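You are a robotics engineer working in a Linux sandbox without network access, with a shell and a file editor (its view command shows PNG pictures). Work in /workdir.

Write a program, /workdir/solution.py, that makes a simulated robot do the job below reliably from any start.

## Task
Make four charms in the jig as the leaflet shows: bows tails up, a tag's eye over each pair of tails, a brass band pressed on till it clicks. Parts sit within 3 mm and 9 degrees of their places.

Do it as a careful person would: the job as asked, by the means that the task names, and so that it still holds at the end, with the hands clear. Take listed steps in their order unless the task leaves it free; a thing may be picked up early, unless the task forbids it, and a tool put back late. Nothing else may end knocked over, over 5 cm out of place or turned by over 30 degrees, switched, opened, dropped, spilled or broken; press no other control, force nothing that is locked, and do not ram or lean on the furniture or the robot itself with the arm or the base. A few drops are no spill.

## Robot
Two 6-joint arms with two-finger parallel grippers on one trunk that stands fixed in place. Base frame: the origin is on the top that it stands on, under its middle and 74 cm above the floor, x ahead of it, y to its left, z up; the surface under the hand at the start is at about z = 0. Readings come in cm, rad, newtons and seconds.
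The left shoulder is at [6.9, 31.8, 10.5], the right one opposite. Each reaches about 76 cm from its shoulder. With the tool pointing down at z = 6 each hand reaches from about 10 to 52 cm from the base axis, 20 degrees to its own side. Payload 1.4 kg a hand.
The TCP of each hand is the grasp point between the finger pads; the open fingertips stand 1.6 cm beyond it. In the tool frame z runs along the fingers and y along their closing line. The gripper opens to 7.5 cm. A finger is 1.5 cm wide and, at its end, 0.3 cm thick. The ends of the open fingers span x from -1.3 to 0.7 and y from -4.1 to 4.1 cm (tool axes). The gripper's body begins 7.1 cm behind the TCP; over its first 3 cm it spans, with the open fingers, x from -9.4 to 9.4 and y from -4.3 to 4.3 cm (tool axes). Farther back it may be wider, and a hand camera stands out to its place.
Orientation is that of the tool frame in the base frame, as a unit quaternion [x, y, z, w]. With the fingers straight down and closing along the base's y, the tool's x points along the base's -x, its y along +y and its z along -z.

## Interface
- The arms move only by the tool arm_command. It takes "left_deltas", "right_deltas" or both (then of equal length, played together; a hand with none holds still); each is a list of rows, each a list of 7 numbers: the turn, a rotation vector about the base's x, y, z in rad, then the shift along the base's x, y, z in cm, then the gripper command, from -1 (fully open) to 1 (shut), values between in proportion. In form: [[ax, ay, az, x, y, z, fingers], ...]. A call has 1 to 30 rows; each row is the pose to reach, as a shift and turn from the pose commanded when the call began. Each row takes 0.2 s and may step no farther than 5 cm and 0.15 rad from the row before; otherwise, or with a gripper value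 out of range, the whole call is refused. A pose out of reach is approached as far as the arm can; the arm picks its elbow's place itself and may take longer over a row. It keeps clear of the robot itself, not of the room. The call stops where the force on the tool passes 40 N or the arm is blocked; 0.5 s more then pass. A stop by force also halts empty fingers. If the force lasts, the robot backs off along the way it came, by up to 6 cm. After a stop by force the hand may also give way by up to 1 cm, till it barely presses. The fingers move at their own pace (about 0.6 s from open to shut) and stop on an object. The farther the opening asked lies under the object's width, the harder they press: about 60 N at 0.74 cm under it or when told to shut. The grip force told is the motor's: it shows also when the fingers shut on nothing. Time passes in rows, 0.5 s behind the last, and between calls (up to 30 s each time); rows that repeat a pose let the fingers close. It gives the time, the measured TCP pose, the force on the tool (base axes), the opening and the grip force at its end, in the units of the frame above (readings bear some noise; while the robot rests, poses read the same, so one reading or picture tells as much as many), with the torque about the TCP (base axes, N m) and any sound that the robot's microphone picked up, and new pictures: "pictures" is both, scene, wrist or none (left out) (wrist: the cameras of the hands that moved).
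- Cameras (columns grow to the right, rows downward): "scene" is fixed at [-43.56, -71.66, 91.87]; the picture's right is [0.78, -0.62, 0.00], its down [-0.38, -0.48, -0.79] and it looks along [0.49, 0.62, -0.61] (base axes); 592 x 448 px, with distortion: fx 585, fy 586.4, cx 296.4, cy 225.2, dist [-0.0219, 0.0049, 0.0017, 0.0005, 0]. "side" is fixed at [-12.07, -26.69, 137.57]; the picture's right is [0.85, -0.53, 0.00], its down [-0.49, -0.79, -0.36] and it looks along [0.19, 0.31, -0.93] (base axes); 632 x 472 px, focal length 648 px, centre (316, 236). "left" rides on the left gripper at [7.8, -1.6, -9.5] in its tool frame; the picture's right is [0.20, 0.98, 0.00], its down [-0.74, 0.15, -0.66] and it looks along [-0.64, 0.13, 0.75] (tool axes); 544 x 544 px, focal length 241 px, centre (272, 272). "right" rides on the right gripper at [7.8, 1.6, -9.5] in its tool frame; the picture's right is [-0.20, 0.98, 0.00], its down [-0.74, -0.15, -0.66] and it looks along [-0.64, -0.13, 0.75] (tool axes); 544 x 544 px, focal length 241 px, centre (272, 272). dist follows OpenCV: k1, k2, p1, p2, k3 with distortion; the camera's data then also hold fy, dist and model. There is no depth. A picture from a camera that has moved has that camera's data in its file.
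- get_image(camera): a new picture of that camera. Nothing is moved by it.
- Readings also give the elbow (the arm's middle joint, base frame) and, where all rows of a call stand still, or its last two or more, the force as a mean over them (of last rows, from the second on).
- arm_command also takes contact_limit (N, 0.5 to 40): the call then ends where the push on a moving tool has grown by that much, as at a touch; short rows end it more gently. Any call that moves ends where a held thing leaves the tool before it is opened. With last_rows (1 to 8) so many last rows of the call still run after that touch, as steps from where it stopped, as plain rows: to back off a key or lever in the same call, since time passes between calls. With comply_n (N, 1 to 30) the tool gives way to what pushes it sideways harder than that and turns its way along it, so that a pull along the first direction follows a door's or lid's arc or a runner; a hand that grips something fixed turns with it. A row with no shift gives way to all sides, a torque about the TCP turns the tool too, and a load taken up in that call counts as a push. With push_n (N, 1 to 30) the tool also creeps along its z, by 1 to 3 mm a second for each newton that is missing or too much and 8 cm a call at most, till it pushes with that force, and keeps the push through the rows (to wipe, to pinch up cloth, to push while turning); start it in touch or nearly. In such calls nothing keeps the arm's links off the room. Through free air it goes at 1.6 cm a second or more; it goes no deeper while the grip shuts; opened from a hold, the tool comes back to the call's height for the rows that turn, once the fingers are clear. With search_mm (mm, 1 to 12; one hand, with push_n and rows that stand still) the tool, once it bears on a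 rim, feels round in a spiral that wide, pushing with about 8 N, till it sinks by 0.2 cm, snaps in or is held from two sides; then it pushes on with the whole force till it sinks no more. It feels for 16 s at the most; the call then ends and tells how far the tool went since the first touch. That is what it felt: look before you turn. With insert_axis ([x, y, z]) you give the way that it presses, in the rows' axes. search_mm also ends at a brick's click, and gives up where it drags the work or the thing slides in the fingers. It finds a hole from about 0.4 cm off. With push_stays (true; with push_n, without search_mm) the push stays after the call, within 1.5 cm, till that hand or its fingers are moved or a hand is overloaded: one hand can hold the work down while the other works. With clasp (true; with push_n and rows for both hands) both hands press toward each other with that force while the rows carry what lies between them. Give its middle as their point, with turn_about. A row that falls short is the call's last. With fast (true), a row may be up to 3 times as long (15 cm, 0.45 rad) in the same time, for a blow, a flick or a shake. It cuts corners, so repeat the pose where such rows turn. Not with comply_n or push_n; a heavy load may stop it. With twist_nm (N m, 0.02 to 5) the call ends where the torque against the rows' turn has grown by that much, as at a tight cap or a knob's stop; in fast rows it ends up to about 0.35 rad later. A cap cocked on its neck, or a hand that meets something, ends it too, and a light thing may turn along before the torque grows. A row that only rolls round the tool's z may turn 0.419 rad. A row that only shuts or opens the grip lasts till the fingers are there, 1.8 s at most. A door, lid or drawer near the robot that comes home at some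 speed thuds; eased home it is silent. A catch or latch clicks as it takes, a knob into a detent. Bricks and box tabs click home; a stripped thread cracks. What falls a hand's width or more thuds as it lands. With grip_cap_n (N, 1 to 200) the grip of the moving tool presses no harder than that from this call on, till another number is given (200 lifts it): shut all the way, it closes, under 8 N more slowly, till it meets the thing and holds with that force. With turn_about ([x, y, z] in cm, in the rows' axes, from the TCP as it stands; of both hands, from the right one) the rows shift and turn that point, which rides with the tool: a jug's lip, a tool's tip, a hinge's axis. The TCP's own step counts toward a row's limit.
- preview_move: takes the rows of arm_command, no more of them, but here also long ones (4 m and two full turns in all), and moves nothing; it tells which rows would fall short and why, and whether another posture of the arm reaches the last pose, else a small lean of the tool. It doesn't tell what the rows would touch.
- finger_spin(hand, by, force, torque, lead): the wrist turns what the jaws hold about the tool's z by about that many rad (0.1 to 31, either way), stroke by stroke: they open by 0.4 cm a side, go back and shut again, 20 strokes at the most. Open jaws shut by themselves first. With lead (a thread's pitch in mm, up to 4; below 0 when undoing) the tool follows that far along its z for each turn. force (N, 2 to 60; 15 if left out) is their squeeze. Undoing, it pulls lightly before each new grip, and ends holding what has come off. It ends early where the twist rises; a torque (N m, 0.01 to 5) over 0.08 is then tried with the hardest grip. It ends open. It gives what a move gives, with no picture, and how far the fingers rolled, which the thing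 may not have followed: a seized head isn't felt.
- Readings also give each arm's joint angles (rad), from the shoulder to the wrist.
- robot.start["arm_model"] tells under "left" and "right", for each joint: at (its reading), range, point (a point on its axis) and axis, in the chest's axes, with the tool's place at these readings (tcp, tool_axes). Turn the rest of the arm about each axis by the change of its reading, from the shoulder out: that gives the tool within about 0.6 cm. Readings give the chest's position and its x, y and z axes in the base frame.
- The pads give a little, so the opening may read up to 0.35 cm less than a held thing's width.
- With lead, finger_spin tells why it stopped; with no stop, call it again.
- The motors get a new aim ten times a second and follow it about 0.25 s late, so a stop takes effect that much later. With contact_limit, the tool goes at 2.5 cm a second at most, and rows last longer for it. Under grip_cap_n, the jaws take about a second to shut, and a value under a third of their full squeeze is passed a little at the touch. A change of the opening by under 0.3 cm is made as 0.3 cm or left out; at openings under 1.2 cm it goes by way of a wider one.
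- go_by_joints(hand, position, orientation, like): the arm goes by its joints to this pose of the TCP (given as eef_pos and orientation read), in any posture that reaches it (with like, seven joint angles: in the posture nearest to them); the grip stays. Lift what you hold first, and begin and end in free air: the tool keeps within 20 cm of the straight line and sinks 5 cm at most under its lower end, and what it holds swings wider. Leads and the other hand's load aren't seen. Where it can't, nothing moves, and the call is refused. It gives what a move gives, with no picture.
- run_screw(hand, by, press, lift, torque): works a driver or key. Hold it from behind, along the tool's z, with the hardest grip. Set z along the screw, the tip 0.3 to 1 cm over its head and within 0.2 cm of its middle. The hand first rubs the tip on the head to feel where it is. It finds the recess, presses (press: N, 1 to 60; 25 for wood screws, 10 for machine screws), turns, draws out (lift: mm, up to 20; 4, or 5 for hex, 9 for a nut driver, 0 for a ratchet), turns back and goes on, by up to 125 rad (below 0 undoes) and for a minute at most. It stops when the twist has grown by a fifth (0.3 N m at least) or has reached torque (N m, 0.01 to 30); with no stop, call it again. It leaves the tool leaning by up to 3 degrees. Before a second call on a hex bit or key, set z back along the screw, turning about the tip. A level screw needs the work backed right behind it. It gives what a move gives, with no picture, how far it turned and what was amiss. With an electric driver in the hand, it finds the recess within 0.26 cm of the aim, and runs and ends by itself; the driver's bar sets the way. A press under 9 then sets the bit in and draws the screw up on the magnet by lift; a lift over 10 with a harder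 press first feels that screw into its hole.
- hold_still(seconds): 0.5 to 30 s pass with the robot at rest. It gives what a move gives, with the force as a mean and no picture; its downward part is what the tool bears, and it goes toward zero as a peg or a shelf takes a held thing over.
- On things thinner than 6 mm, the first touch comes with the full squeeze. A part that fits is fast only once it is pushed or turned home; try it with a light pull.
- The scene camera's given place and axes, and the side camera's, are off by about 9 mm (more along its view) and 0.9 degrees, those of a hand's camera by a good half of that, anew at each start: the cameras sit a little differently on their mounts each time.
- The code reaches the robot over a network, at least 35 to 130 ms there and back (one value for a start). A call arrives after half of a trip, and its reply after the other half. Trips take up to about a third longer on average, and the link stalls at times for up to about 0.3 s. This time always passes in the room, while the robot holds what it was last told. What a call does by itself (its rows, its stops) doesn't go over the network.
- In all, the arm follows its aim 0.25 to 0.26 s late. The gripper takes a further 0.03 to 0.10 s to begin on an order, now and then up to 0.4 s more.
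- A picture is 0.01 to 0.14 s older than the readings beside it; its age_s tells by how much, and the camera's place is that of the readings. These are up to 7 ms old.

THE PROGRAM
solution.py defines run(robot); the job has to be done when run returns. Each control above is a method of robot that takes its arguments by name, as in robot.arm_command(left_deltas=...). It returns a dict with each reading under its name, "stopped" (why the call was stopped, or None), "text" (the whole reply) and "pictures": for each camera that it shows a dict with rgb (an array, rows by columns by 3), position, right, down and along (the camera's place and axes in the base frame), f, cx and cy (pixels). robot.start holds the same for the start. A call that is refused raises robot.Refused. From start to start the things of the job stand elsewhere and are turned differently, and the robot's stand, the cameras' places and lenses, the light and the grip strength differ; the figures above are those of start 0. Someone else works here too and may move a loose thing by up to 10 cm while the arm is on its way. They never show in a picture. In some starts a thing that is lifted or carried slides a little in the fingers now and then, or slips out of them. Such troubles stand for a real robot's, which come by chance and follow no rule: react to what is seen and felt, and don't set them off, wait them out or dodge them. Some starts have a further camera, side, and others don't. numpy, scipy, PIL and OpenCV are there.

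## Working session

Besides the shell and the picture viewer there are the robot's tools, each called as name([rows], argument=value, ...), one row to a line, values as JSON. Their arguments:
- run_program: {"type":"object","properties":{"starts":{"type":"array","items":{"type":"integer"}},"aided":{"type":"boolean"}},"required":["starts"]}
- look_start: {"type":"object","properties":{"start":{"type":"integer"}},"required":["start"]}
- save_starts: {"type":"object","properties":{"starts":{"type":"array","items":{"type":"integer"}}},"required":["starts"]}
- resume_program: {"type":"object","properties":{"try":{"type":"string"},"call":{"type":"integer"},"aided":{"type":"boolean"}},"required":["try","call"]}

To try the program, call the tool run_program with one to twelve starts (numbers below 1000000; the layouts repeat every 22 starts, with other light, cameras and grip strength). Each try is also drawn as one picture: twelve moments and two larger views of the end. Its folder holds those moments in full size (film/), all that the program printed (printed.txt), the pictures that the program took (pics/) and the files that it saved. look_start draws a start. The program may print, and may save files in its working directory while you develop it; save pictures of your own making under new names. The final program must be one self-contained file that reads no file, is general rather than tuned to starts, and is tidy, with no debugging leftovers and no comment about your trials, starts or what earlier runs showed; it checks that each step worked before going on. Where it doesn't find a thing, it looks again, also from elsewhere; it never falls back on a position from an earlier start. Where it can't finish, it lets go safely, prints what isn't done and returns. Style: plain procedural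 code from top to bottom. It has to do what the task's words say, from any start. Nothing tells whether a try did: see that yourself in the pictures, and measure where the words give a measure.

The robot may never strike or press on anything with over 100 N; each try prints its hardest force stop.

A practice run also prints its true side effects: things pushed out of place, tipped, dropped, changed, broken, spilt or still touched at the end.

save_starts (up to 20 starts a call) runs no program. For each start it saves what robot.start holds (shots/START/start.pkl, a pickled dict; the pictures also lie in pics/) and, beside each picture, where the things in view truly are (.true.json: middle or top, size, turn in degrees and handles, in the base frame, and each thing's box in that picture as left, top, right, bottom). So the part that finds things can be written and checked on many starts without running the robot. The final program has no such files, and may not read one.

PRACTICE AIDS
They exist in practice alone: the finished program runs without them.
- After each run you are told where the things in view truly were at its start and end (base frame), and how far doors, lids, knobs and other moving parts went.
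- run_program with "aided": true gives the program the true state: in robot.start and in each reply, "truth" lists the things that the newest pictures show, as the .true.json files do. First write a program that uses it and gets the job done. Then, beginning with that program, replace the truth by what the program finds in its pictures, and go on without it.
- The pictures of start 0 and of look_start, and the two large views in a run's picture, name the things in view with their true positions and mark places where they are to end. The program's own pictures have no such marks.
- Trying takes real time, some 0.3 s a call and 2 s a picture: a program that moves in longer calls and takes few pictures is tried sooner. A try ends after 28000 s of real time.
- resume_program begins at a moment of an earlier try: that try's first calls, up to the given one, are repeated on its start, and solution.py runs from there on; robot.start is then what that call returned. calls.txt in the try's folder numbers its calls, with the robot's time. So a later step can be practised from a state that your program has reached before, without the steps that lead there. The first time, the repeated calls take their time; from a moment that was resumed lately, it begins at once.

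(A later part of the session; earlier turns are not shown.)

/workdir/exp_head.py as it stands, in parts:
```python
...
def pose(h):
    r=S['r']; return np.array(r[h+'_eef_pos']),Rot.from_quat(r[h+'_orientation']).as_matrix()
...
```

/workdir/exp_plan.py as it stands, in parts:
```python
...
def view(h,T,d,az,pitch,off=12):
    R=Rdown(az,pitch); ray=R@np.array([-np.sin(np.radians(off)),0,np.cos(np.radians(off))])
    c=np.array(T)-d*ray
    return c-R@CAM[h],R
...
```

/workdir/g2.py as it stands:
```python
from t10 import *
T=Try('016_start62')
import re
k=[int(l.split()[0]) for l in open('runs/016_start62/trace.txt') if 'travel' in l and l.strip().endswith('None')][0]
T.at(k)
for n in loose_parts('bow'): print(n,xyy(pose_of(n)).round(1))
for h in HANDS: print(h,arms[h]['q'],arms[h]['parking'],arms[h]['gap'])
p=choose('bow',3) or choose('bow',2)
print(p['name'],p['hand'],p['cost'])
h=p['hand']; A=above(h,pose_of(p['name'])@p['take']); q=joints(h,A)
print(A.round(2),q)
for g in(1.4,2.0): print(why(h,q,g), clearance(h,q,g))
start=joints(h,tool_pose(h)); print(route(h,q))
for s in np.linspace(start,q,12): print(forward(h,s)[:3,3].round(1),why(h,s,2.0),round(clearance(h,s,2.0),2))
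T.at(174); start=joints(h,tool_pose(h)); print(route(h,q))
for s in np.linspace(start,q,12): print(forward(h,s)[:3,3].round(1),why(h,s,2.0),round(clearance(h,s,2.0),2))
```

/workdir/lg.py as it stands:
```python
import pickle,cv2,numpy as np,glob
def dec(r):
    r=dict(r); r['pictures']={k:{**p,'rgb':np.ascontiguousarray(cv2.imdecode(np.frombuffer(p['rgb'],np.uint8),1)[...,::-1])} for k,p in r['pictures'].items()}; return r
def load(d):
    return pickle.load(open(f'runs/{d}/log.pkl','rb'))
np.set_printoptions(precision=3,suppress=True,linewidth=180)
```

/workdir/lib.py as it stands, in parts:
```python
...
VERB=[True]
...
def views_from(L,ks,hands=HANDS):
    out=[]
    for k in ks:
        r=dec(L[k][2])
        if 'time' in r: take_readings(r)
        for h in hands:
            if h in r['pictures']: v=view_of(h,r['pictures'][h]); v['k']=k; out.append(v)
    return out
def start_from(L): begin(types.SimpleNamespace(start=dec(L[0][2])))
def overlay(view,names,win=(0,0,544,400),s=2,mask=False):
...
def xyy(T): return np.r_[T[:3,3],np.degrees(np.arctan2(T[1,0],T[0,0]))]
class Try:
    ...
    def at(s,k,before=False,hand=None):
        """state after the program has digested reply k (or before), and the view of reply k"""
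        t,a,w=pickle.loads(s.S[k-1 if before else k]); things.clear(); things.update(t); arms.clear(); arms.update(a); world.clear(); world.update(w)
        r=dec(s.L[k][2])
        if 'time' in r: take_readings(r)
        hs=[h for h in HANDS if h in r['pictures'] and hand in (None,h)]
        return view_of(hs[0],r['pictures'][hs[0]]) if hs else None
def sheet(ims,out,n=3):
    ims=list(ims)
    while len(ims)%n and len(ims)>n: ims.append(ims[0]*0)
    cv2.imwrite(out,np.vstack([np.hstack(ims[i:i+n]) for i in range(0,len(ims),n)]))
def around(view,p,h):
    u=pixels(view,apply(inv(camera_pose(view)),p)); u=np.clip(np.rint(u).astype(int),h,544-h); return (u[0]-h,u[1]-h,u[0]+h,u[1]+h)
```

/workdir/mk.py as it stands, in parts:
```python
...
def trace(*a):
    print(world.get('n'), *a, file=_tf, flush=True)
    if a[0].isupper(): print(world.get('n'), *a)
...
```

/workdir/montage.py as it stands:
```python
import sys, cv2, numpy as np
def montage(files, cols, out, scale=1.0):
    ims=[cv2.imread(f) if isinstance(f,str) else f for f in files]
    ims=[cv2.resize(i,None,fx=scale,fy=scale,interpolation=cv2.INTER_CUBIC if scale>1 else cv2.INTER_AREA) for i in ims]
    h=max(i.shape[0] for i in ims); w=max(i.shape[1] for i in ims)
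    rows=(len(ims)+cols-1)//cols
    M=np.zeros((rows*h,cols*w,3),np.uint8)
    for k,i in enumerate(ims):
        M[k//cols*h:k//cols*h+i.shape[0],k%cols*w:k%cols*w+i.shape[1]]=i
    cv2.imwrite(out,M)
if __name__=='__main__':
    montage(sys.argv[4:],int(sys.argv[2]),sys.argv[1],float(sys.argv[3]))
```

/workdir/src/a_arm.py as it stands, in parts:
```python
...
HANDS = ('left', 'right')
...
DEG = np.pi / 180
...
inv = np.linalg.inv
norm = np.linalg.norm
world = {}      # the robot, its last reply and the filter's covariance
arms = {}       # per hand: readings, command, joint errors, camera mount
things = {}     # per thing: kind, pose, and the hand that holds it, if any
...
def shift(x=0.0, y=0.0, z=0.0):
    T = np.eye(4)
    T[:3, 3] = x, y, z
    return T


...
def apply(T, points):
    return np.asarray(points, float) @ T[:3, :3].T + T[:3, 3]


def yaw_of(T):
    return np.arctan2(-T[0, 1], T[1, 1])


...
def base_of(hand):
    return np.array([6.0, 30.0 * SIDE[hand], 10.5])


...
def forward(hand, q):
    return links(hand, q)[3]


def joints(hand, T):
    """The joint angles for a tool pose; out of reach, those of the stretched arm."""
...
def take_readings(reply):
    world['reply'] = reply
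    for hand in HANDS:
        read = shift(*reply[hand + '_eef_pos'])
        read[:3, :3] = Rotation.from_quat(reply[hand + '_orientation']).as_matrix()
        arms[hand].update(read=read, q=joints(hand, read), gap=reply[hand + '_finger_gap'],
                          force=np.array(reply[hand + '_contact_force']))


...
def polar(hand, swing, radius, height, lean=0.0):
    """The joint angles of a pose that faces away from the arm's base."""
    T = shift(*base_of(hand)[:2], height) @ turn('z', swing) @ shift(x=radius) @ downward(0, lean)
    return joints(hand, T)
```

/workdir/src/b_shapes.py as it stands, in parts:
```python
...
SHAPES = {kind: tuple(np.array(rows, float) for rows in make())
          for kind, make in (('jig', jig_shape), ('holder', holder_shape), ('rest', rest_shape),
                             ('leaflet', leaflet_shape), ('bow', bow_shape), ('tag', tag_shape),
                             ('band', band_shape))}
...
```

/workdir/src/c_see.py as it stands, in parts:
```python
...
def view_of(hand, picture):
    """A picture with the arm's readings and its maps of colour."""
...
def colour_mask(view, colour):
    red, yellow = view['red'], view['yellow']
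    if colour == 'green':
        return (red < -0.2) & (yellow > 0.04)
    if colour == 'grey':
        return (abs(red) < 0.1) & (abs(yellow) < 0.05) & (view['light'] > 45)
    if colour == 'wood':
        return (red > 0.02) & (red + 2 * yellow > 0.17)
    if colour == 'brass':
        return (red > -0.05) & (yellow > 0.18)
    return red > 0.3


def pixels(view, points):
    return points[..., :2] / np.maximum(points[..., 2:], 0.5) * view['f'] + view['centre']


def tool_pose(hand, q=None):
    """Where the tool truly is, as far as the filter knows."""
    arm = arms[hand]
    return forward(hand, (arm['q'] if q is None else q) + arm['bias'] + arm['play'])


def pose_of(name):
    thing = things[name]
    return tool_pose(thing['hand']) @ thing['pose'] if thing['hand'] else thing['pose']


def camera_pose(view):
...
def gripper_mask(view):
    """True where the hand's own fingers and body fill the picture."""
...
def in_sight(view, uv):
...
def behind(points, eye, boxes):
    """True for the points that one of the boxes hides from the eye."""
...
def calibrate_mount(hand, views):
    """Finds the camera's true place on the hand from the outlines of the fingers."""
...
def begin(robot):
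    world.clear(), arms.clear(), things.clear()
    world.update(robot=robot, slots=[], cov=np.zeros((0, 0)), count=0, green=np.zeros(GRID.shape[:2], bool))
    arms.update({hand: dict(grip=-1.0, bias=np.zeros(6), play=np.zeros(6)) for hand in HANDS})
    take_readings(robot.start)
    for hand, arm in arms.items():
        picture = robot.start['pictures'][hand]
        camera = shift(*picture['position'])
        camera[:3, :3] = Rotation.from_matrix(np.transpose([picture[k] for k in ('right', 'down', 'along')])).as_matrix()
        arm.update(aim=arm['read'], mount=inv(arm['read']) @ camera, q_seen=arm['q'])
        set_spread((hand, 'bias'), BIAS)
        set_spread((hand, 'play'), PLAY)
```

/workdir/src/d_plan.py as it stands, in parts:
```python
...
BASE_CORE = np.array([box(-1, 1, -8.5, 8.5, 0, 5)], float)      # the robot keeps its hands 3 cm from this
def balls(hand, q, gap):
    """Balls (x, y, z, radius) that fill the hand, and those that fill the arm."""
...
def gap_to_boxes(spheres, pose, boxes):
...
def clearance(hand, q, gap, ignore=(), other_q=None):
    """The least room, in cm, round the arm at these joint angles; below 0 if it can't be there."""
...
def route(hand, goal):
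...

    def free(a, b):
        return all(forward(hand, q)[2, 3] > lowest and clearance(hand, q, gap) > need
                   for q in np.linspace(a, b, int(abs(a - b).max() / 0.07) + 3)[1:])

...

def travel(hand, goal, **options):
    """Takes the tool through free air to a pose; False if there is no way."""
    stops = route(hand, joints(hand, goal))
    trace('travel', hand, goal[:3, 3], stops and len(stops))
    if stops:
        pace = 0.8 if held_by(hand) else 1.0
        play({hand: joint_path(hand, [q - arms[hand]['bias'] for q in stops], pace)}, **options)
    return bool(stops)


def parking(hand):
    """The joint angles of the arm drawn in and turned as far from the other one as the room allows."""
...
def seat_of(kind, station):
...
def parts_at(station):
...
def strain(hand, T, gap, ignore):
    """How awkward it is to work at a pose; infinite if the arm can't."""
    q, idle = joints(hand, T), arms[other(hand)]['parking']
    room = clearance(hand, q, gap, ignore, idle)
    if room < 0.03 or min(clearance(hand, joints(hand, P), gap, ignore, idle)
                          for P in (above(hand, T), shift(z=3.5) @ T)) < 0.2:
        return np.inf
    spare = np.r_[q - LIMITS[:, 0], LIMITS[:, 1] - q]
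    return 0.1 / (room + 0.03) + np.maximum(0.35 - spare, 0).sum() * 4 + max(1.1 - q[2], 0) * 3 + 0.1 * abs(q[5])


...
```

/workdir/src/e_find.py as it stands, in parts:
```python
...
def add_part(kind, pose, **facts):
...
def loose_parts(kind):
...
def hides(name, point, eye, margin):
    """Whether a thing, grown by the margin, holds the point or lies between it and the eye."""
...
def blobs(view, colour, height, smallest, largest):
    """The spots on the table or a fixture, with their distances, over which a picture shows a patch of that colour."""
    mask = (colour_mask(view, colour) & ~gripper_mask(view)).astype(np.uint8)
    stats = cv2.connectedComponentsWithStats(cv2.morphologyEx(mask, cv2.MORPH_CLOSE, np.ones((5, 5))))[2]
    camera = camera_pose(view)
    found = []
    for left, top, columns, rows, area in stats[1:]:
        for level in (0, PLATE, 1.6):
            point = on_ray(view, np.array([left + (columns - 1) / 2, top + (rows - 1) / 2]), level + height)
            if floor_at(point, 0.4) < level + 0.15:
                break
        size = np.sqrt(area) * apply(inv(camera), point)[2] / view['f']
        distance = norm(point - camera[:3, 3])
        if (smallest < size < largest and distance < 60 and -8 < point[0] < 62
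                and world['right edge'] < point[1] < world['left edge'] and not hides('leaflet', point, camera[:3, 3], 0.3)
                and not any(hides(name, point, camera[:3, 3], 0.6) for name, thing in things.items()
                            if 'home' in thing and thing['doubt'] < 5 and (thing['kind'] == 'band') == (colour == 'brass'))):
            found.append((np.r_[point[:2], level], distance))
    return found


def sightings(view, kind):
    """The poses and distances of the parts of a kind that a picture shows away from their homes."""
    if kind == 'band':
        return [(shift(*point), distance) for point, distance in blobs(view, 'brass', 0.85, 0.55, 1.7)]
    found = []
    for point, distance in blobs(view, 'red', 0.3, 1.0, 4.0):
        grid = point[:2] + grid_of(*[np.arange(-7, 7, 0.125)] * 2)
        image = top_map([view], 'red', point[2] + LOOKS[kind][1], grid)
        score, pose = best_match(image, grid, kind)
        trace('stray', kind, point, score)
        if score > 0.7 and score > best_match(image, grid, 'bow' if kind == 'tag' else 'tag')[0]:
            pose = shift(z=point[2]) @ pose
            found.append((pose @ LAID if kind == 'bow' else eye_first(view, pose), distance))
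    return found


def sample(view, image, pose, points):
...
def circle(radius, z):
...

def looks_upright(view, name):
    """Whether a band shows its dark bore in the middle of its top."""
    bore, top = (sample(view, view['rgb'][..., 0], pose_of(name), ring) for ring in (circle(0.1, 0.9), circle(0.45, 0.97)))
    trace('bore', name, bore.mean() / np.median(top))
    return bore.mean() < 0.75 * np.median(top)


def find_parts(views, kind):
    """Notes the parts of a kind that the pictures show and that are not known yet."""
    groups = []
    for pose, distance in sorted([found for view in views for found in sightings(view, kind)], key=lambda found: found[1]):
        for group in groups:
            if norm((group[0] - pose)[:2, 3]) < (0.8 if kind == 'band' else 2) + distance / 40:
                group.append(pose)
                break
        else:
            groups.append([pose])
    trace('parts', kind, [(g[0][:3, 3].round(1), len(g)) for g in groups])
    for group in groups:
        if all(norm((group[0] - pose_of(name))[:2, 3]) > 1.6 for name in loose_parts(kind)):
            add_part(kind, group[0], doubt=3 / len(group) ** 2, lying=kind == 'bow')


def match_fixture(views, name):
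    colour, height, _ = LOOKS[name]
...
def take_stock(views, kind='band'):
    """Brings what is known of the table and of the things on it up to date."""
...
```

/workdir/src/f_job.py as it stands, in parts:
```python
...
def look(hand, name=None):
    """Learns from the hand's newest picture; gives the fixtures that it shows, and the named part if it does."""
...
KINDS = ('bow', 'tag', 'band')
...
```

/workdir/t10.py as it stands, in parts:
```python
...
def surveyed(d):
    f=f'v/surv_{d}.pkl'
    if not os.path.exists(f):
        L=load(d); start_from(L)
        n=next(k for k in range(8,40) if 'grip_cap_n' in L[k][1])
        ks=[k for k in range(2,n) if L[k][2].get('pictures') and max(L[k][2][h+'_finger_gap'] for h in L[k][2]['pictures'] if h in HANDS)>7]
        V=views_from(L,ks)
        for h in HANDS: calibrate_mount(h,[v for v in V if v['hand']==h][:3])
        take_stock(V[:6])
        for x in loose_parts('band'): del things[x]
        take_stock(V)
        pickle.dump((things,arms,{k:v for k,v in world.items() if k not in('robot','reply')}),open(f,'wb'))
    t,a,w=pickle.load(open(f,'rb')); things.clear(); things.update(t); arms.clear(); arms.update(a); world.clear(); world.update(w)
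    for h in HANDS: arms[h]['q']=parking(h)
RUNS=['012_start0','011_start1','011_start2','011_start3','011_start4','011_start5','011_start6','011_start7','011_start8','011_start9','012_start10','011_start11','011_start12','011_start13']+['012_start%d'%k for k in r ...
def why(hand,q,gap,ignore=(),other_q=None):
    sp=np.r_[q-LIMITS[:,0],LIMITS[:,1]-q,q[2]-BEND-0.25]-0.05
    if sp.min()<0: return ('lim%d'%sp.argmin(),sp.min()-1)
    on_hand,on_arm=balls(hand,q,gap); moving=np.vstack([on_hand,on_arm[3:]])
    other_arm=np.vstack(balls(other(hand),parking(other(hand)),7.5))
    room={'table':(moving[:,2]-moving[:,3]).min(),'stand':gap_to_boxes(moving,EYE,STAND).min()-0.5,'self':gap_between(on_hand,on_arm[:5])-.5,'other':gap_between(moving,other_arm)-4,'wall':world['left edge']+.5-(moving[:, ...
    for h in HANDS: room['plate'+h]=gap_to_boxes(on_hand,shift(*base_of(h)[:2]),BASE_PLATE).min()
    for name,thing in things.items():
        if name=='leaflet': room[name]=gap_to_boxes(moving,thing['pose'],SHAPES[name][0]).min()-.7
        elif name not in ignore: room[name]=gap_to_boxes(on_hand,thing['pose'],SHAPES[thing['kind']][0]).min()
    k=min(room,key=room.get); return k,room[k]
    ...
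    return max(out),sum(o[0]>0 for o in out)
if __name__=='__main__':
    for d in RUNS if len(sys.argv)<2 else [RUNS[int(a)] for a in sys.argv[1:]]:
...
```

```bash
cd /workdir && python3 - <<'E'
p='src/d_plan.py'; s=open(p).read()
a=s.index("    def free(a, b):"); b=s.index("def travel(")
s=s[:a]+'''    stops = [start, goal] + [polar(hand, swing * DEG, radius, height, lean * DEG) for swing in range(-100, 101, 20)
                             for radius, height, lean in ((18, 15, 0), (24, 16, 10), (32, 16, 20))]
    for q in (start, goal):
        stops += [polar(hand, q[0], radius, 15) for radius in (24, 18)]
        stops.append(joints(hand, shift(8 * np.cos(q[0]), 8 * np.sin(q[0]), 2) @ forward(hand, q)))
    known = {}

    def free(i, j):
        if (i, j) not in known:
            between = np.linspace(stops[i], stops[j], int(abs(stops[i] - stops[j]).max() / 0.07) + 3)[1:]
            known[i, j] = all(forward(hand, q)[2, 3] > lowest and clearance(hand, q, gap) > need for q in between)
        return known[i, j]

    spare = range(2, len(stops))
    ways = [(0, 1)] + [(0, i, 1) for i in spare] + [(0, i, j, 1) for i in spare for j in spare if i != j]
    ways.sort(key=lambda way: sum(0.3 + norm(stops[i] - stops[j]) for i, j in zip(way, way[1:])))
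    for way in ways[:250]:
        if free(*way[-2:]) and all(free(i, j) for i, j in zip(way, way[1:])):
            return [stops[i] for i in way[1:]]
    return None


'''+s[b:]
s=s.replace("""    return 0.1 / (room + 0.03) + np.maximum(0.35 - spare, 0).sum() * 4 + max(1.1 - q[2], 0) * 3 + 0.1 * abs(q[5])
""","""    cost = 0.1 / (room + 0.03) + np.maximum(0.35 - spare, 0).sum() * 4 + max(1.1 - q[2], 0) * 3 + 0.1 * abs(q[5])
    return cost + sum(3 * np.exp(-norm(q - failed) / 0.4) for failed in arms[hand]['failed'])
""")
s=s.replace('''"""How awkward it is to work at a pose; infinite if the arm can't."""''','''"""How awkward it is to work at a pose, the more so near one where work has failed; infinite if the arm can't."""''')
open(p,'w').write(s)
p='src/c_see.py'; s=open(p).read()
s=s.replace("dict(grip=-1.0, bias=np.zeros(6), play=np.zeros(6))","dict(grip=-1.0, bias=np.zeros(6), play=np.zeros(6), failed=[])")
open(p,'w').write(s)
p='lib.py'; s=open(p).read()
s=s.replace("        r=dec(s.L[k][2])\n","        for h in HANDS: arms[h].setdefault('failed',[])\n        r=dec(s.L[k][2])\n")
open(p,'w').write(s)
p='t10.py'; s=open(p).read()
s=s.replace("    for h in HANDS: arms[h]['q']=parking(h)","    for h in HANDS: arms[h]['failed']=[]; arms[h]['q']=parking(h)")
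s=s.replace("    for name,thing in things.items():\n        if name=='leaflet'","    for h in HANDS: room['core'+h]=gap_to_boxes(balls(hand,q-arms[hand]['bias'],gap)[0],shift(*base_of(h)[:2]),BASE_CORE).min()-3\n    for name,thing in things.items():\n        if name=='leaflet'")
open(p,'w').write(s)
E
sed -i 's/print(route(h,q))/t0=time.time(); r=route(h,q); print([forward(h,x)[:3,3].round(1) for x in r],time.time()-t0)/' g2.py; python3 g2.py | grep array | cut -c1-200
(python3 t9.py 14 1 5 10 0 2 3 4 6 7 8 > v/p1.txt 2>&1 &) ; python3 t9.py 9 11 12 13 15 16 17 18 19 20 21 > v/p2.txt 2>&1; sleep 20; cat v/p1.txt v/p2.txt | cut -c1-330
```

```text
[array([24.2, 26.8, 12.5]), array([16.7, 29.4, 10.5])] 0.11678791046142578
[array([24.2, 26.8, 12.5]), array([16.7, 29.4, 10.5])] 0.11104631423950195
14 4 bo0:l0.6 ta0:l1.2 ba0:l0.4 bo1:l0.3 bo2:l0.3 bo3:l0.4 ta1:l0.5 ta2:l0.9 ta3:l3.9E ba1:l0.3 ba2:l0.9 ba3:r0.6 18s
1 3 bo0:l0.2 ta0:l0.5 ba0:l0.3 bo1:l0.2 bo2:l0.3 bo3:l0.7 ta1:l3.3E ta2:r1.1 ta3:r0.4 ba1:l0.3 ba2:r1.3 ba3:- 12s
5 4 bo0:l0.2 ta0:l2.1 ba0:l0.3 bo1:l0.2 bo2:l0.3 bo3:l0.4 ta1:r0.7 ta2:r0.5 ta3:r2.0 ba1:l0.5 ba2:r0.4 ba3:r0.9 14s
10 4 bo0:l0.7 ta0:l2.8 ba0:l0.4 bo1:l0.6 bo2:l0.3 bo3:l0.3 ta1:l2.9 ta2:l0.5 ta3:l0.5 ba1:l0.5 ba2:r2.2 ba3:r1.2 18s
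0 4 bo0:l0.2 ta0:l0.4 ba0:l0.3 bo1:l0.2 bo2:l0.5 bo3:l0.7 ta1:l0.4 ta2:l0.7 ta3:r0.6 ba1:l0.4 ba2:l0.3 ba3:r0.4 20s
2 4 clr l3.1>(27,17,119) bo0:l0.5 ta0:l1.0 ba0:l0.4 bo1:l0.5 bo2:l0.3 bo3:l0.7 ta1:l1.1 ta2:l0.5 ta3:l0.5 ba1:l0.3 ba2:l0.3 ba3:l0.3 21s
3 4 bo0:r0.3 ta0:r0.5 ba0:r0.4 bo1:r0.3 bo2:r0.3 bo3:r0.9 ta1:r0.5 ta2:r0.5 ta3:r2.5E ba1:r0.3 ba2:r0.3 ba3:r0.3 22s
4 4 bo0:l0.5 ta0:r0.4 ba0:r0.3 bo1:r0.9 bo2:r1.6 bo3:r2.4 ta1:r0.4 ta2:r0.4 ta3:r0.4 ba1:r0.3 ba2:r0.3 ba3:r0.3 18s
6 4 bo0:r0.4 ta0:r0.5 ba0:r0.3 bo1:r0.8 bo2:r1.4 bo3:r2.3 ta1:r0.5 ta2:r0.5 ta3:r1.7 ba1:r0.3 ba2:r0.3 ba3:r0.3 17s
7 4 bo0:l0.2 ta0:r0.4 ba0:r0.4 bo1:l0.3 bo2:l0.8 bo3:l1.9 ta1:r0.4 ta2:r0.4 ta3:r0.9 ba1:r0.4 ba2:r1.7 ba3:r0.3 15s
8 4 bo0:l0.2 ta0:l0.5 ba0:l0.3 bo1:l0.3 bo2:l0.3 bo3:l0.3 ta1:l0.5 ta2:l0.7 ta3:r0.5 ba1:l0.3 ba2:l0.4 ba3:r0.5 19s
9 4 bo0:l0.2 ta0:l0.8 ba0:l0.3 bo1:l0.2 bo2:l0.2 bo3:l0.3 ta1:l0.5 ta2:r0.8 ta3:r0.8 ba1:l1.0 ba2:r0.8 ba3:l0.4 14s
11 4 clr r0.5>(32,-20,14) bo0:r0.3 ta0:r0.4 ba0:r0.3 bo1:r0.3 bo2:r0.6 bo3:r0.8 ta1:r0.4 ta2:r0.4 ta3:r0.4 ba1:r0.4 ba2:r0.4 ba3:r0.3 23s
12 4 clr r1.0>(32,-15,14) bo0:r0.3 ta0:r0.4 ba0:r0.3 bo1:r0.3 bo2:r0.8 bo3:r1.0 ta1:r0.4 ta2:r0.4 ta3:r0.4 ba1:r0.3 ba2:r0.3 ba3:r0.3 19s
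13 4 clr l0.6>(35,20,-30) bo0:l0.2 ta0:l0.5 ba0:l0.3 bo1:l0.3 bo2:l0.3 bo3:l0.3 ta1:l0.6 ta2:l0.7 ta3:r1.1 ba1:l0.4 ba2:l0.3 ba3:r0.9 16s
15 4 bo0:l0.3 ta0:r0.5 ba0:r0.4 bo1:l0.3 bo2:r0.8 bo3:l2.0 ta1:r1.0 ta2:r1.0 ta3:r1.0 ba1:r0.3 ba2:r0.3 ba3:r0.4 20s
16 4 clr r2.3>(35,-15,14) bo0:l0.4 ta0:r0.5 ba0:r0.3 bo1:r0.4 bo2:r0.8 bo3:r2.3 ta1:r0.5 ta2:r0.5 ta3:r0.6 ba1:r0.3 ba2:r0.3 ba3:r0.3 18s
17 4 clr l0.5>(32,10,59) bo0:l0.3 ta0:l0.5 ba0:l0.3 bo1:l0.3 bo2:l0.3 bo3:l0.4 ta1:l1.0 ta2:r1.1 ta3:r0.5 ba1:l0.7 ba2:l0.4 ba3:r0.5 22s
18 4 clr r1.0>(32,5,-30) bo0:l0.2 ta0:r2.0 ba0:l0.4 bo1:l0.4 bo2:l0.6 bo3:l1.2 ta1:r0.7 ta2:r0.5 ta3:r0.5 ba1:l0.3 ba2:r0.4 ba3:r0.4 23s
19 4 clr l2.6>(32,15,-14) clr l0.6>(32,10,105) bo0:l0.2 ta0:l1.0 ba0:l0.3 bo1:l0.2 bo2:l0.3 bo3:l0.6 ta1:l2.5 ta2:r1.2 ta3:r0.5 ba1:l0.3 ba2:l0.4 ba3:l0.5 26s
20 4 bo0:l0.2 ta0:l0.4 ba0:l0.4 bo1:l0.2 bo2:l0.3 bo3:l0.6 ta1:l0.5 ta2:l1.0 ta3:r0.5 ba1:l1.7 ba2:r1.3 ba3:l0.4 19s
21 4 clr l0.8>(15,17,150) bo0:l0.2 ta0:l0.9 ba0:l0.3 bo1:l0.2 bo2:l0.3 bo3:l0.6 ta1:l3.4E ta2:r1.0 ta3:r0.4 ba1:l0.3 ba2:r1.3 ba3:l1.1 19s
```

```bash
cd /workdir && cat > g3.py <<'E'
import glob,re
rows=[]
for f in sorted(glob.glob('runs/01[3-6]_*/trace.txt')):
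    L=open(f).read().split('\n'); last={}
    for l in L:
        w=l.split()
        if len(w)>4 and w[1]=='align' and w[2]=='band': last[w[3]]=(w[0],int(w[4]),float(w[5]))
        if len(w)>4 and w[1]=='bore': rows.append((round(float(w[4]),2),f.split('/')[1],w[0],last.get(w[3])))
rows.sort(reverse=True)
print(len(rows)); [print(r) for r in rows[:10]]
rows.sort(key=lambda r:r[3][2]); print(); [print(r) for r in rows[:12]]
E
python3 g3.py
```

```text
70
(4.6, '016_start60', '274', ('274', 42, 0.14))
(1.3, '015_start21', '14', ('14', 42, 0.62))
(1.08, '016_start62', '14', ('14', 42, 0.81))
(0.67, '016_start60', '12', ('12', 39, 0.67))
(0.56, '016_start58', '312', ('312', 42, 0.71))
(0.51, '016_start62', '35', ('35', 42, 0.81))
(0.48, '016_start57', '14', ('14', 30, 0.77))
(0.46, '015_start19', '28', ('28', 42, 0.81))
(0.4, '016_start55', '12', ('12', 42, 0.81))
(0.34, '016_start45', '221', ('221', 42, 0.76))

(4.6, '016_start60', '274', ('274', 42, 0.14))
(1.3, '015_start21', '14', ('14', 42, 0.62))
(0.31, '016_start53', '198', ('198', 42, 0.64))
(0.67, '016_start60', '12', ('12', 39, 0.67))
(0.12, '016_start58', '290', ('290', 42, 0.67))
(0.11, '016_start57', '65', ('65', 42, 0.67))
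(0.2, '016_start53', '256', ('256', 42, 0.69))
(0.1, '016_start57', '208', ('208', 42, 0.69))
(0.56, '016_start58', '312', ('312', 42, 0.71))
(0.25, '016_start45', '54', ('54', 42, 0.71))
(0.18, '016_start49', '51', ('51', 42, 0.71))
(0.17, '016_start57', '230', ('230', 42, 0.71))
```

```bash
cd /workdir && cat > g4.py <<'E'
from lib import *
VERB[0]=False
ims=[]
for d,ks in (('015_start21',(13,14)),('016_start62',(13,14,35)),('016_start60',(12,)),('016_start58',(312,)),('016_start57',(14,)),('016_start53',(198,)),('016_start58',(290,))):
    T=Try(d)
    for k in ks:
        v=T.at(k); h=v['hand']
        n=min(loose_parts('band'),key=lambda n:norm((pose_of(n)-tool_pose(h))[:2,3]))
        w=around(v,pose_of(n)[:3,3]+[0,0,.5],25)
        im=overlay(v,[],w,5); cv2.putText(im,d[4:]+' '+str(k),(4,18),0,.6,(255,255,0),2); ims.append(im)
sheet(ims,'v/a.png',5)
E
python3 g4.py
```

```text
(no output)
```

View /workdir/v/a.png

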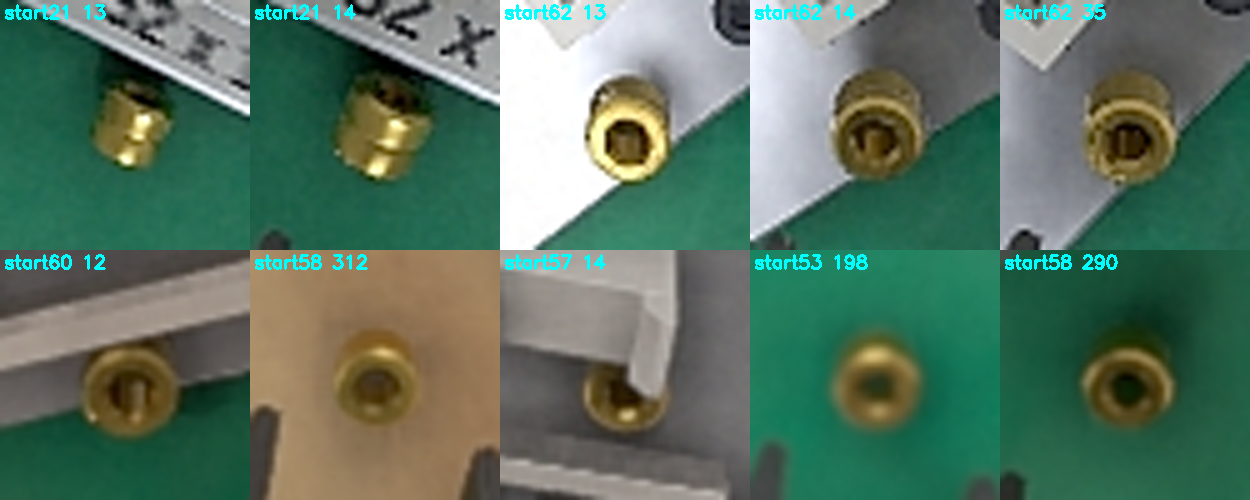

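```bash
cd /workdir && cat > g5.py <<'E'
from lib import *
import glob
VERB[0]=False
import os
if not os.path.exists('v/bores.pkl'):
    out=[]
    for f in sorted(glob.glob('runs/01[3-6]_*/trace.txt')):
        d=f.split('/')[1]; ks=[(int(l.split()[0]),'band '+l.split()[3]) for l in open(f) if ' bore band' in l]
        if not ks: continue
        T=Try(d)
        for k,n in ks:
            v=T.at(k)
            if n not in things: continue
            out.append((d,k,{r:sample(v,v['rgb'][...,0],pose_of(n),circle(r,z)) for r,z in((.1,.9),(.15,.9),(.2,.92),(.23,.92),(.42,.97),(.45,.97),(.5,.97))}))
    pickle.dump(out,open('v/bores.pkl','wb'))
out=pickle.load(open('v/bores.pkl','rb'))
for ri,ro in((.15,.45),(.2,.45),(.23,.45),(.2,.5)):
    r=sorted([(round(float(np.median(s[ri]/s[ro])),2),round(float(np.sort(s[ri]/s[ro])[8]),2),d[4:],k) for d,k,s in out],reverse=True)
    print(ri,ro,r[:6])
E
python3 g5.py
```

```text
0.15 0.45 [(2.07, 2.95, 'start60', 274), (1.18, 1.53, 'start21', 14), (0.95, 1.09, 'start62', 14), (0.6, 0.61, 'start58', 312), (0.53, 0.89, 'start60', 12), (0.47, 0.71, 'start57', 14)]
0.2 0.45 [(1.58, 2.19, 'start60', 274), (1.27, 1.43, 'start21', 14), (0.6, 0.66, 'start58', 312), (0.53, 0.61, 'start45', 221), (0.52, 0.68, 'start19', 28), (0.51, 0.75, 'start60', 12)]
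0.23 0.45 [(1.36, 2.02, 'start60', 274), (1.25, 1.59, 'start21', 14), (0.67, 0.77, 'start45', 221), (0.65, 0.79, 'start19', 28), (0.64, 0.92, 'start57', 14), (0.62, 0.71, 'start62', 14)]
0.2 0.5 [(1.5, 2.33, 'start60', 274), (1.49, 1.88, 'start21', 14), (0.61, 0.68, 'start19', 28), (0.54, 0.69, 'start45', 221), (0.53, 0.62, 'start58', 312), (0.53, 0.61, 'start19', 297)]
```

```bash
cd /workdir && sed -n 93,99p runs/016_start62/trace.txt | cut -c1-200; cat > g6.py <<'E'
from lib import *
T=Try('016_start62'); v=T.at(17,True); world['reply']=dec(T.L[17][2]); h=v['hand']
print(xyy(pose_of('band 15')), sightings(v,'band'))
print(look(h)); print([(p[:3,3],d) for p,d in sightings(v,'band')])
m=(colour_mask(v,'brass')&~gripper_mask(v)).astype(np.uint8)
st=cv2.connectedComponentsWithStats(cv2.morphologyEx(m,cv2.MORPH_CLOSE,np.ones((5,5))))[2]; print(st[st[:,4]>15])
w=around(v,pose_of('band 15')[:3,3],80)
im=overlay(v,['jig','band 15'],w,4); mm=cv2.resize(m[w[1]:w[3],w[0]:w[2]]*255,None,fx=4,fy=4,interpolation=0)
cv2.imwrite('v/a.png',np.hstack([im,np.dstack([mm]*3)]))
E
python3 g6.py | cut -c1-250
```

```text
15 plan band 15 None right 1.0509706915659287 [-0.265  0.459 -0.848] [32.5  5.   0. ]
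15 travel left [12.84  48.794 16.   ] 2
16 travel right [ 26.776 -11.988  10.5  ] 1
17 align jig 220 0.93 4.0 [ 0.001  0.008  0.001 -0.298  0.127  0.149] [0.003 0.004 0.001 0.012 0.014 0.033]
17 align rest 10 1.0 3.4 [-0.     0.004 -0.002 -0.104 -0.052 -0.079] [0.003 0.004 0.003 0.021 0.038 0.071]
17 TROUBLE bow 0 the band is not where it was
17 travel right [ 17.472 -13.617  16.   ] 1
[25.171 -9.212  0.8    0.001] [(array([[  1.   ,   0.   ,   0.   ,  16.737],
       [  0.   ,   1.   ,   0.   , -20.919],
       [  0.   ,   0.   ,   1.   ,   0.   ],
       [  0.   ,   0.   ,   0.   ,   1.   ]]), np.float64(26.603942239371584))]
align jig 220 0.93 4.0 [ 0.001  0.008  0.001 -0.298  0.127  0.149] [0.003 0.004 0.001 0.012 0.014 0.033]
align rest 10 1.0 3.4 [-0.     0.004 -0.002 -0.104 -0.052 -0.079] [0.003 0.004 0.003 0.021 0.038 0.071]
['jig']
[(array([ 16.973, -21.038,   0.   ]), np.float64(26.371178192075032))]
[[     0      0    544    544 295821]
 [   272    205      9      7     29]
 [   152    293     11     10     86]]
```

View /workdir/v/a.png

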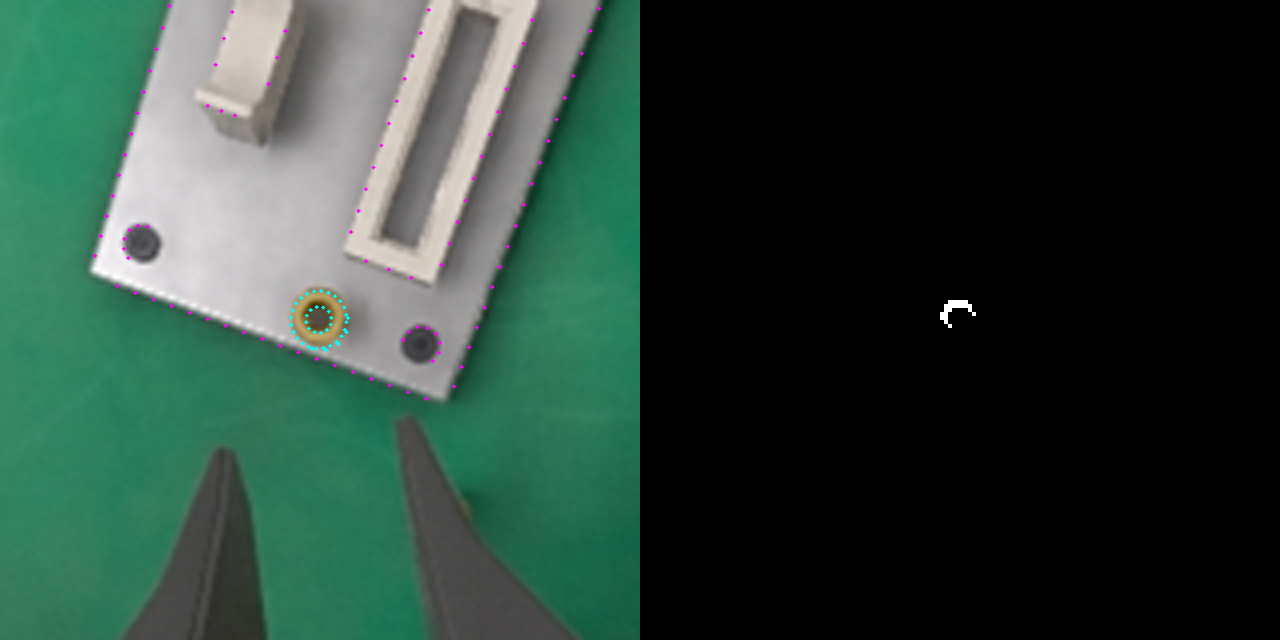

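```bash
cd /workdir && df -h . | tail -1; cat lg.py | cut -c1-200; cat > g7.py <<'E'
# cache survey views + true bands
from lib import *
import glob,os
VERB[0]=False
os.makedirs('v/ds',exist_ok=True)
for f in sorted(glob.glob('runs/01[1-9]_*/log.pkl'))+sorted(glob.glob('runs/02*/log.pkl')):
    d=f.split('/')[1]
    if os.path.exists(f'v/ds/{d}.pkl') or d[:3] in('013','014','017'): continue
    L=load(d)
    if 'truth' not in L[0][2]: continue
    start_from(L)
    n=next(k for k in range(8,60) if 'grip_cap_n' in L[k][1])
    ks=[k for k in range(2,n) if L[k][2].get('pictures') and max(L[k][2][h+'_finger_gap'] for h in L[k][2]['pictures'] if h in HANDS)>7]
    V=views_from(L,ks)
    for h in HANDS: calibrate_mount(h,[v for v in V if v['hand']==h][:3])
    take_stock(V[:6]); take_stock(V)
    tr=[]
    for k in [0]+ks:
        for t in L[k][2]['truth']:
            c=np.array(t.get('centre',t.get('top')))
            if t['name'].endswith('band') and all(norm(c-x)>.3 for x in tr): tr.append(c)
    pickle.dump((things,arms,{k:v for k,v in world.items() if k not in('robot','reply')},[(v['hand'],v['rgb'].astype(np.uint8),v['q'],v['gap'],v['f'],v['centre']) for v in V],tr),open(f'v/ds/{d}.pkl','wb'))
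    print(d,len(V),len(tr),end='; ',flush=True)
E
timeout 560 python3 g7.py | cut -c1-1500
```

```text
/dev/vda        252G   14G   68G  17% /
import pickle,cv2,numpy as np,glob
def dec(r):
    r=dict(r); r['pictures']={k:{**p,'rgb':np.ascontiguousarray(cv2.imdecode(np.frombuffer(p['rgb'],np.uint8),1)[...,::-1])} for k,p in r['pictures'].items()}; return r
def load(d):
    return pickle.load(open(f'runs/{d}/log.pkl','rb'))
np.set_printoptions(precision=3,suppress=True,linewidth=180)
011_start1 12 4; 011_start11 10 4; 011_start12 10 4; 011_start13 12 4; 011_start2 12 4; 011_start3 10 4; 011_start4 10 4; 011_start5 12 4; 011_start6 10 4; 011_start7 10 4; 011_start8 12 4; 011_start9 12 4; 012_start0 12 4; 012_start10 12 4; 012_start14 12 4; 012_start15 12 4; 012_start16 10 4; 012_start17 12 4; 012_start18 12 4; 012_start19 12 4; 012_start20 12 4; 012_start21 12 4; 015_start1 12 4; 015_start10 12 4; 015_start19 12 4; 015_start21 12 4; 016_start45 12 4; 016_start46 12 4; 016_start47 10 4; 016_start49 12 4; 016_start50 10 4; 016_start51 12 4; 016_start53 12 4; 016_start55 10 4; 016_start57 12 4; 016_start58 12 4; 016_start60 10 4; 016_start62 28 4; 
```

```bash
cd /workdir && cat > g8.py <<'E'
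from lib import *
import glob,sys
VERB[0]=False
def ds():
    for f in sorted(glob.glob('v/ds/*.pkl')):
        t,a,w,V,tr=pickle.load(open(f,'rb')); things.clear(); things.update(t); arms.clear(); arms.update(a); world.clear(); world.update(w)
        vs=[]
        for h,rgb,q,gap,fo,c in V:
            arms[h].update(q=q,gap=gap); vs.append(view_of(h,dict(rgb=rgb,f=fo,cx=c[0]+.5,cy=c[1]+.5)))
        yield f[5:-4],vs,tr
def evaluate(fn,show=None):
    tot=hit=0; false=[]; weak=[]; missed=[]; errs=[]
    for d,vs,tr in ds():
        cnt=np.zeros(len(tr),int)
        for i,v in enumerate(vs):
            S=fn(v); cam=camera_pose(v); used=set()
            for j,c in enumerate(tr):
                p=apply(inv(cam),c); uv=pixels(v,p)
                m=[k for k,(P,dist) in enumerate(S) if norm(P[:2,3]-c[:2])<1+dist/20]; used|=set(m); cnt[j]+=bool(m)
                if p[2]>3 and in_sight(v,uv) and norm(p)<45 and not any(behind(apply(inv(pose_of(n)),[c+[0,0,.3]]),apply(inv(pose_of(n)),cam[:3,3]),SHAPES[things[n]['kind']][0])[0] for n in things if things[n]['kind']!='band'):
                    tot+=1; hit+=bool(m)
                    if m: errs.append(norm(S[m[0]][0][:2,3]-c[:2]))
                    else: missed.append((d,i,v,uv))
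            false+=[(d,i,v,pixels(v,apply(inv(cam),S[k][0][:3,3]+[0,0,.85])),S[k][0][:3,3]) for k in range(len(S)) if k not in used]
        if cnt.min()<2: weak.append((d,cnt.tolist()))
    print('hit',hit,'of',tot,'false',len(false),'err',np.mean(errs).round(2),'weak',weak)
    if show:
        ims=[]
        for e in missed[:24]+false[:16]:
            d,i,v,uv=e[:4]; u=np.clip(np.rint(uv).astype(int),20,523); im=overlay(v,[],(u[0]-20,u[1]-20,u[0]+20,u[1]+20),4); cv2.putText(im,d[9:]+' '+str(i)+('F' if len(e)>4 else ''),(2,14),0,.5,(255,255,0),1); ims.append(im)
        sheet(ims,show,8)
if __name__=='__main__': evaluate(lambda v:sightings(v,'band'),'v/a.png')
E
python3 g8.py | cut -c1-900
```

```text
hit 508 of 524 false 4 err 0.92 weak [('011_start1', [4, 6, 5, 0]), ('011_start12', [4, 1, 1, 4]), ('011_start2', [1, 4, 5, 4]), ('011_start3', [4, 1, 3, 5]), ('011_start6', [1, 3, 6, 6]), ('011_start7', [5, 2, 6, 1]), ('011_start9', [2, 1, 6, 3]), ('012_start14', [1, 1, 4, 6]), ('012_start17', [4, 1, 5, 2]), ('012_start19', [1, 5, 5, 4]), ('012_start20', [5, 6, 4, 1]), ('012_start21', [4, 1, 1, 2]), ('015_start1', [4, 5, 5, 1]), ('015_start19', [1, 5, 5, 4]), ('015_start21', [4, 1, 1, 2]), ('016_start45', [5, 6, 5, 1]), ('016_start46', [1, 4, 4, 5]), ('016_start47', [4, 1, 3, 6]), ('016_start50', [1, 3, 5, 5]), ('016_start53', [2, 1, 5, 3]), ('016_start58', [1, 1, 4, 6])]
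```

View /workdir/v/a.png

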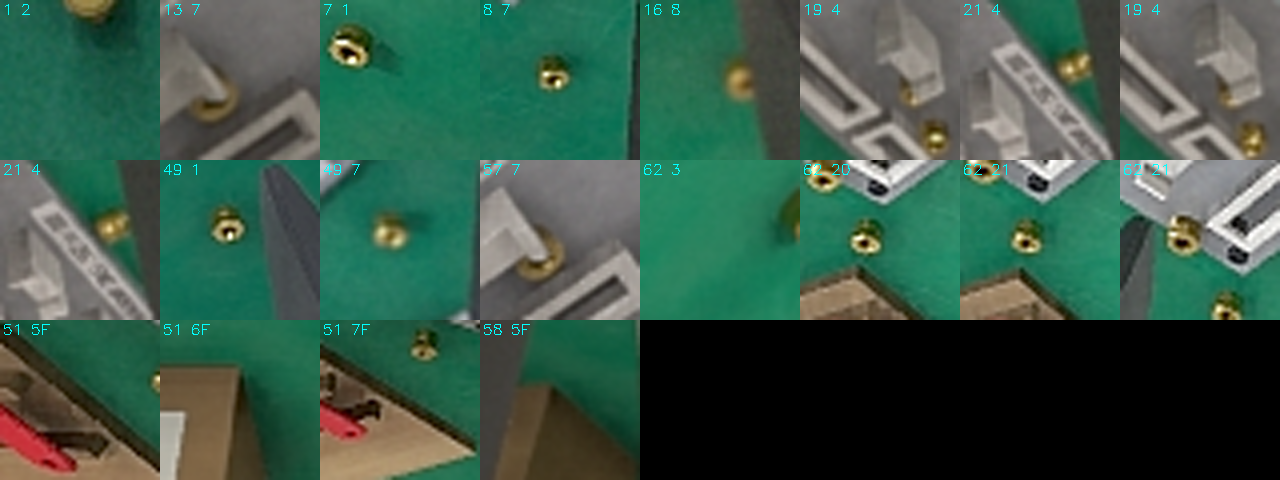

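```bash
cd /workdir && cat > g9.py <<'E'
from g8 import *
import lib
def mk(lo,th):
    def cm(view,colour,_o=colour_mask):
        return (view['red']>-0.05)&(view['yellow']>th) if colour=='brass' else _o(view,colour)
    def f(v):
        lib.colour_mask=cm
        return [(shift(*p),d) for p,d in blobs(v,'brass',.85,lo,1.7)]
    return f
for lo,th in((.4,.18),(.3,.18),(.55,.16),(.45,.16)):
    print(lo,th,end=' '); evaluate(mk(lo,th),'v/a.png' if (lo,th)==(.4,.18) else None)
E
python3 g9.py | cut -c1-60
```

```text
0.4 0.18 hit 515 of 524 false 9 err 0.92 weak [('011_start1'
0.3 0.18 hit 518 of 524 false 22 err 0.93 weak [('011_start1
0.55 0.16 hit 514 of 524 false 45 err 0.89 weak [('011_start
0.45 0.16 hit 517 of 524 false 71 err 0.89 weak [('011_start
```

```bash
cd /workdir && cp -r src old/src_017 && python3 - <<'E'
p='src/a_arm.py'; s=open(p).read()
s=s.replace("""    world['reply'] = reply
    for hand""","""    world['reply'] = reply
    world['clicked'] = world.get('clicked') or 'snap' in str(reply.get('heard'))
    for hand""")
open(p,'w').write(s)

p='src/c_see.py'; s=open(p).read()
s=s.replace("count=0, green=","count=0, empty=[], green=")
open(p,'w').write(s)

p='src/e_find.py'; s=open(p).read()
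s=s.replace("""                and not any(hides(name, point, camera[:3, 3], 0.6) for name, thing in things.items()
                            if 'home' in thing and thing['doubt'] < 5 and (thing['kind'] == 'band') == (colour == 'brass'))):""",
"""                and not any(hides(name, point, camera[:3, 3], 0.3 + distance / 30) for name, thing in things.items()
                            if 'home' in thing and thing['doubt'] < 5 and (thing['kind'] == 'band') == (colour == 'brass'))):""")
s=s.replace("blobs(view, 'brass', 0.85, 0.55, 1.7)","blobs(view, 'brass', 0.85, 0.5, 1.7)")
a=s.index("def looks_upright"); b=s.index("def find_parts")
s=s[:a]+'''def looks_upright(view, name):
    """Whether a band shows the dark rim of its bore inside its top."""
    bore, top = (sample(view, view['rgb'][..., 0], pose_of(name), ring) for ring in (circle(0.2, 0.92), circle(0.5, 0.97)))
    trace('bore', name, np.median(bore / (top + 1)))
    return np.median(bore / (top + 1)) < 0.85


def shows_part(view, kind, pose):
    """Whether a picture shows a part's colour where the part would be at that pose."""
    points = {'bow': [(0, 0, z) for z in (2.3, 2.7, 3.1, 3.5)] + [(0, y, 1.3) for y in (-1.7, -1.1, 1.1, 1.7)],
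              'tag': [(x, y, 0.3) for x in (-2, -1, 0, 1) for y in (-0.5, 0.5)],
              'band': np.vstack([circle(0.45, 0.7), circle(0.45, 1.0)])}[kind]
    points = np.array(points)[in_sight(view, pixels(view, apply(inv(camera_pose(view)) @ pose, points)))]
    mask = cv2.dilate(colour_mask(view, 'brass' if kind == 'band' else 'red').astype(np.float32), np.ones((3, 3)))
    share = sample(view, mask, pose, points).mean() if len(points) > 3 else 0.0
    trace('colour', kind, len(points), share)
    return share > (0.4 if kind == 'band' else 0.7)


def apart(a, b):
    return norm((a - b)[:2, 3])


'''+s[b:]
s=s.replace("if norm((group[0] - pose)[:2, 3]) < (0.8","if apart(group[0], pose) < (0.8")
s=s.replace("""        if all(norm((group[0] - pose_of(name))[:2, 3]) > 1.6 for name in loose_parts(kind)):
            add_part(kind, group[0], doubt=3 / len(group) ** 2, lying=kind == 'bow')""","""        if all(apart(group[0], pose_of(name)) > 1.6 for name in loose_parts(kind)):
            in_vain = sum(apart(group[0], pose) < 2 for pose in world['empty'])
            add_part(kind, group[0], doubt=3 / len(group) ** 2 + 3 * in_vain, lying=kind == 'bow')""")
# move apart() to the poses section
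s=s.replace('''def apart(a, b):
    return norm((a - b)[:2, 3])


''','')
open(p,'w').write(s)
p='src/a_arm.py'; s=open(p).read()
s=s.replace('''def yaw_of(T):''','''def apart(a, b):
    return norm((a - b)[:2, 3])


def yaw_of(T):''')
open(p,'w').write(s)
p='lib.py'; s=open(p).read()
s=s.replace("        for h in HANDS: arms[h].setdefault('failed',[])\n","        for h in HANDS: arms[h].setdefault('failed',[])\n        world.setdefault('empty',[])\n")
open(p,'w').write(s)
E
cat > g10.py <<'E'
from lib import *
import glob
out=[]
import lib
def tr(*a):
    if a[0]=='colour': lib._last=a[2:]
lib.trace=tr
for f in sorted(glob.glob('runs/01[56]_*/trace.txt')):
    d=f.split('/')[1]; ks=[(int(l.split()[0]),' '.join(l.split()[2:4]),l.split()[4]) for l in open(f) if ' result ' in l]
    T=Try(d)
    for k,n,ok in ks:
        v=T.at(k); kind=n.split()[0]
        st=things[n]['station'] if n in things else min(range(4),key=lambda s:apart(seat_of(kind,s),tool_pose(v['hand'])))
        shows_part(v,kind,seat_of(kind,st)); a=lib._last
        neg=[]
        for s in range(4):
            if abs(s-st)==1 and not any(things[x]['kind']==kind for x in parts_at(s)): shows_part(v,kind,seat_of(kind,s)); neg.append(lib._last[1])
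        out.append((kind,round(float(a[1]),2),a[0],ok,d[4:],k,round(float(max(neg,default=0)),2)))
for kind in KINDS:
    r=sorted(o for o in out if o[0]==kind); print(kind,len(r),[o[1:6] for o in r[:7]]); print('   neg',sorted([(o[6],o[4],o[5]) for o in r])[-4:])
E
python3 g10.py | cut -c1-500
```

```text
bow 63 [(1.0, 8, 'False', 'start47', 131), (1.0, 8, 'True', 'start1', 29), (1.0, 8, 'True', 'start1', 91), (1.0, 8, 'True', 'start1', 109), (1.0, 8, 'True', 'start1', 127), (1.0, 8, 'True', 'start10', 32), (1.0, 8, 'True', 'start10', 97)]
   neg [(0.0, 'start60', 161), (0.0, 'start62', 64), (0.0, 'start62', 137), (0.0, 'start62', 157)]
tag 58 [(1.0, 8, 'True', 'start1', 49), (1.0, 8, 'True', 'start10', 56), (1.0, 8, 'True', 'start10', 155), (1.0, 8, 'True', 'start10', 176), (1.0, 8, 'True', 'start10', 201), (1.0, 8, 'True', 'start19', 75), (1.0, 8, 'True', 'start19', 172)]
   neg [(0.18, 'start47', 208), (0.19, 'start53', 150), (0.24, 'start53', 172), (0.26, 'start19', 172)]
band 57 [(0.0, 24, 'True', 'start49', 288), (0.16, 24, 'True', 'start49', 71), (0.21, 24, 'False', 'start49', 210), (0.24, 24, 'True', 'start21', 275), (0.24, 24, 'True', 'start53', 253), (0.3, 24, 'True', 'start49', 242), (0.31, 24, 'True', 'start53', 76)]
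   neg [(0.0, 'start60', 272), (0.0, 'start62', 121), (0.0, 'start62', 298), (0.0, 'start62', 321)]
```

```bash
cd /workdir && python3 - <<'E'
p='src/e_find.py'; s=open(p).read()
s=s.replace("colour_mask(view, 'brass' if kind == 'band' else 'red').astype(np.float32), np.ones((3, 3)))","colour_mask(view, 'brass on red' if kind == 'band' else 'red').astype(np.float32), np.ones((3, 3)))")
open(p,'w').write(s)
p='src/c_see.py'; s=open(p).read()
s=s.replace("""    return red > 0.3
""","""    if colour == 'brass on red':
        return (red > 0) & (yellow > 0.1)
    return red > 0.3
""")
open(p,'w').write(s)
E
python3 g10.py | tail -2 | cut -c1-500
```

```text
band 57 [(0.82, 24, 'True', 'start53', 253), (0.87, 24, 'False', 'start57', 252), (0.87, 24, 'True', 'start10', 303), (0.87, 24, 'True', 'start49', 242), (0.89, 24, 'False', 'start49', 210), (0.9, 24, 'True', 'start19', 248), (0.9, 24, 'True', 'start19', 295)]
   neg [(0.03, 'start10', 303), (0.04, 'start45', 243), (0.04, 'start51', 219), (0.07, 'start45', 276)]
```

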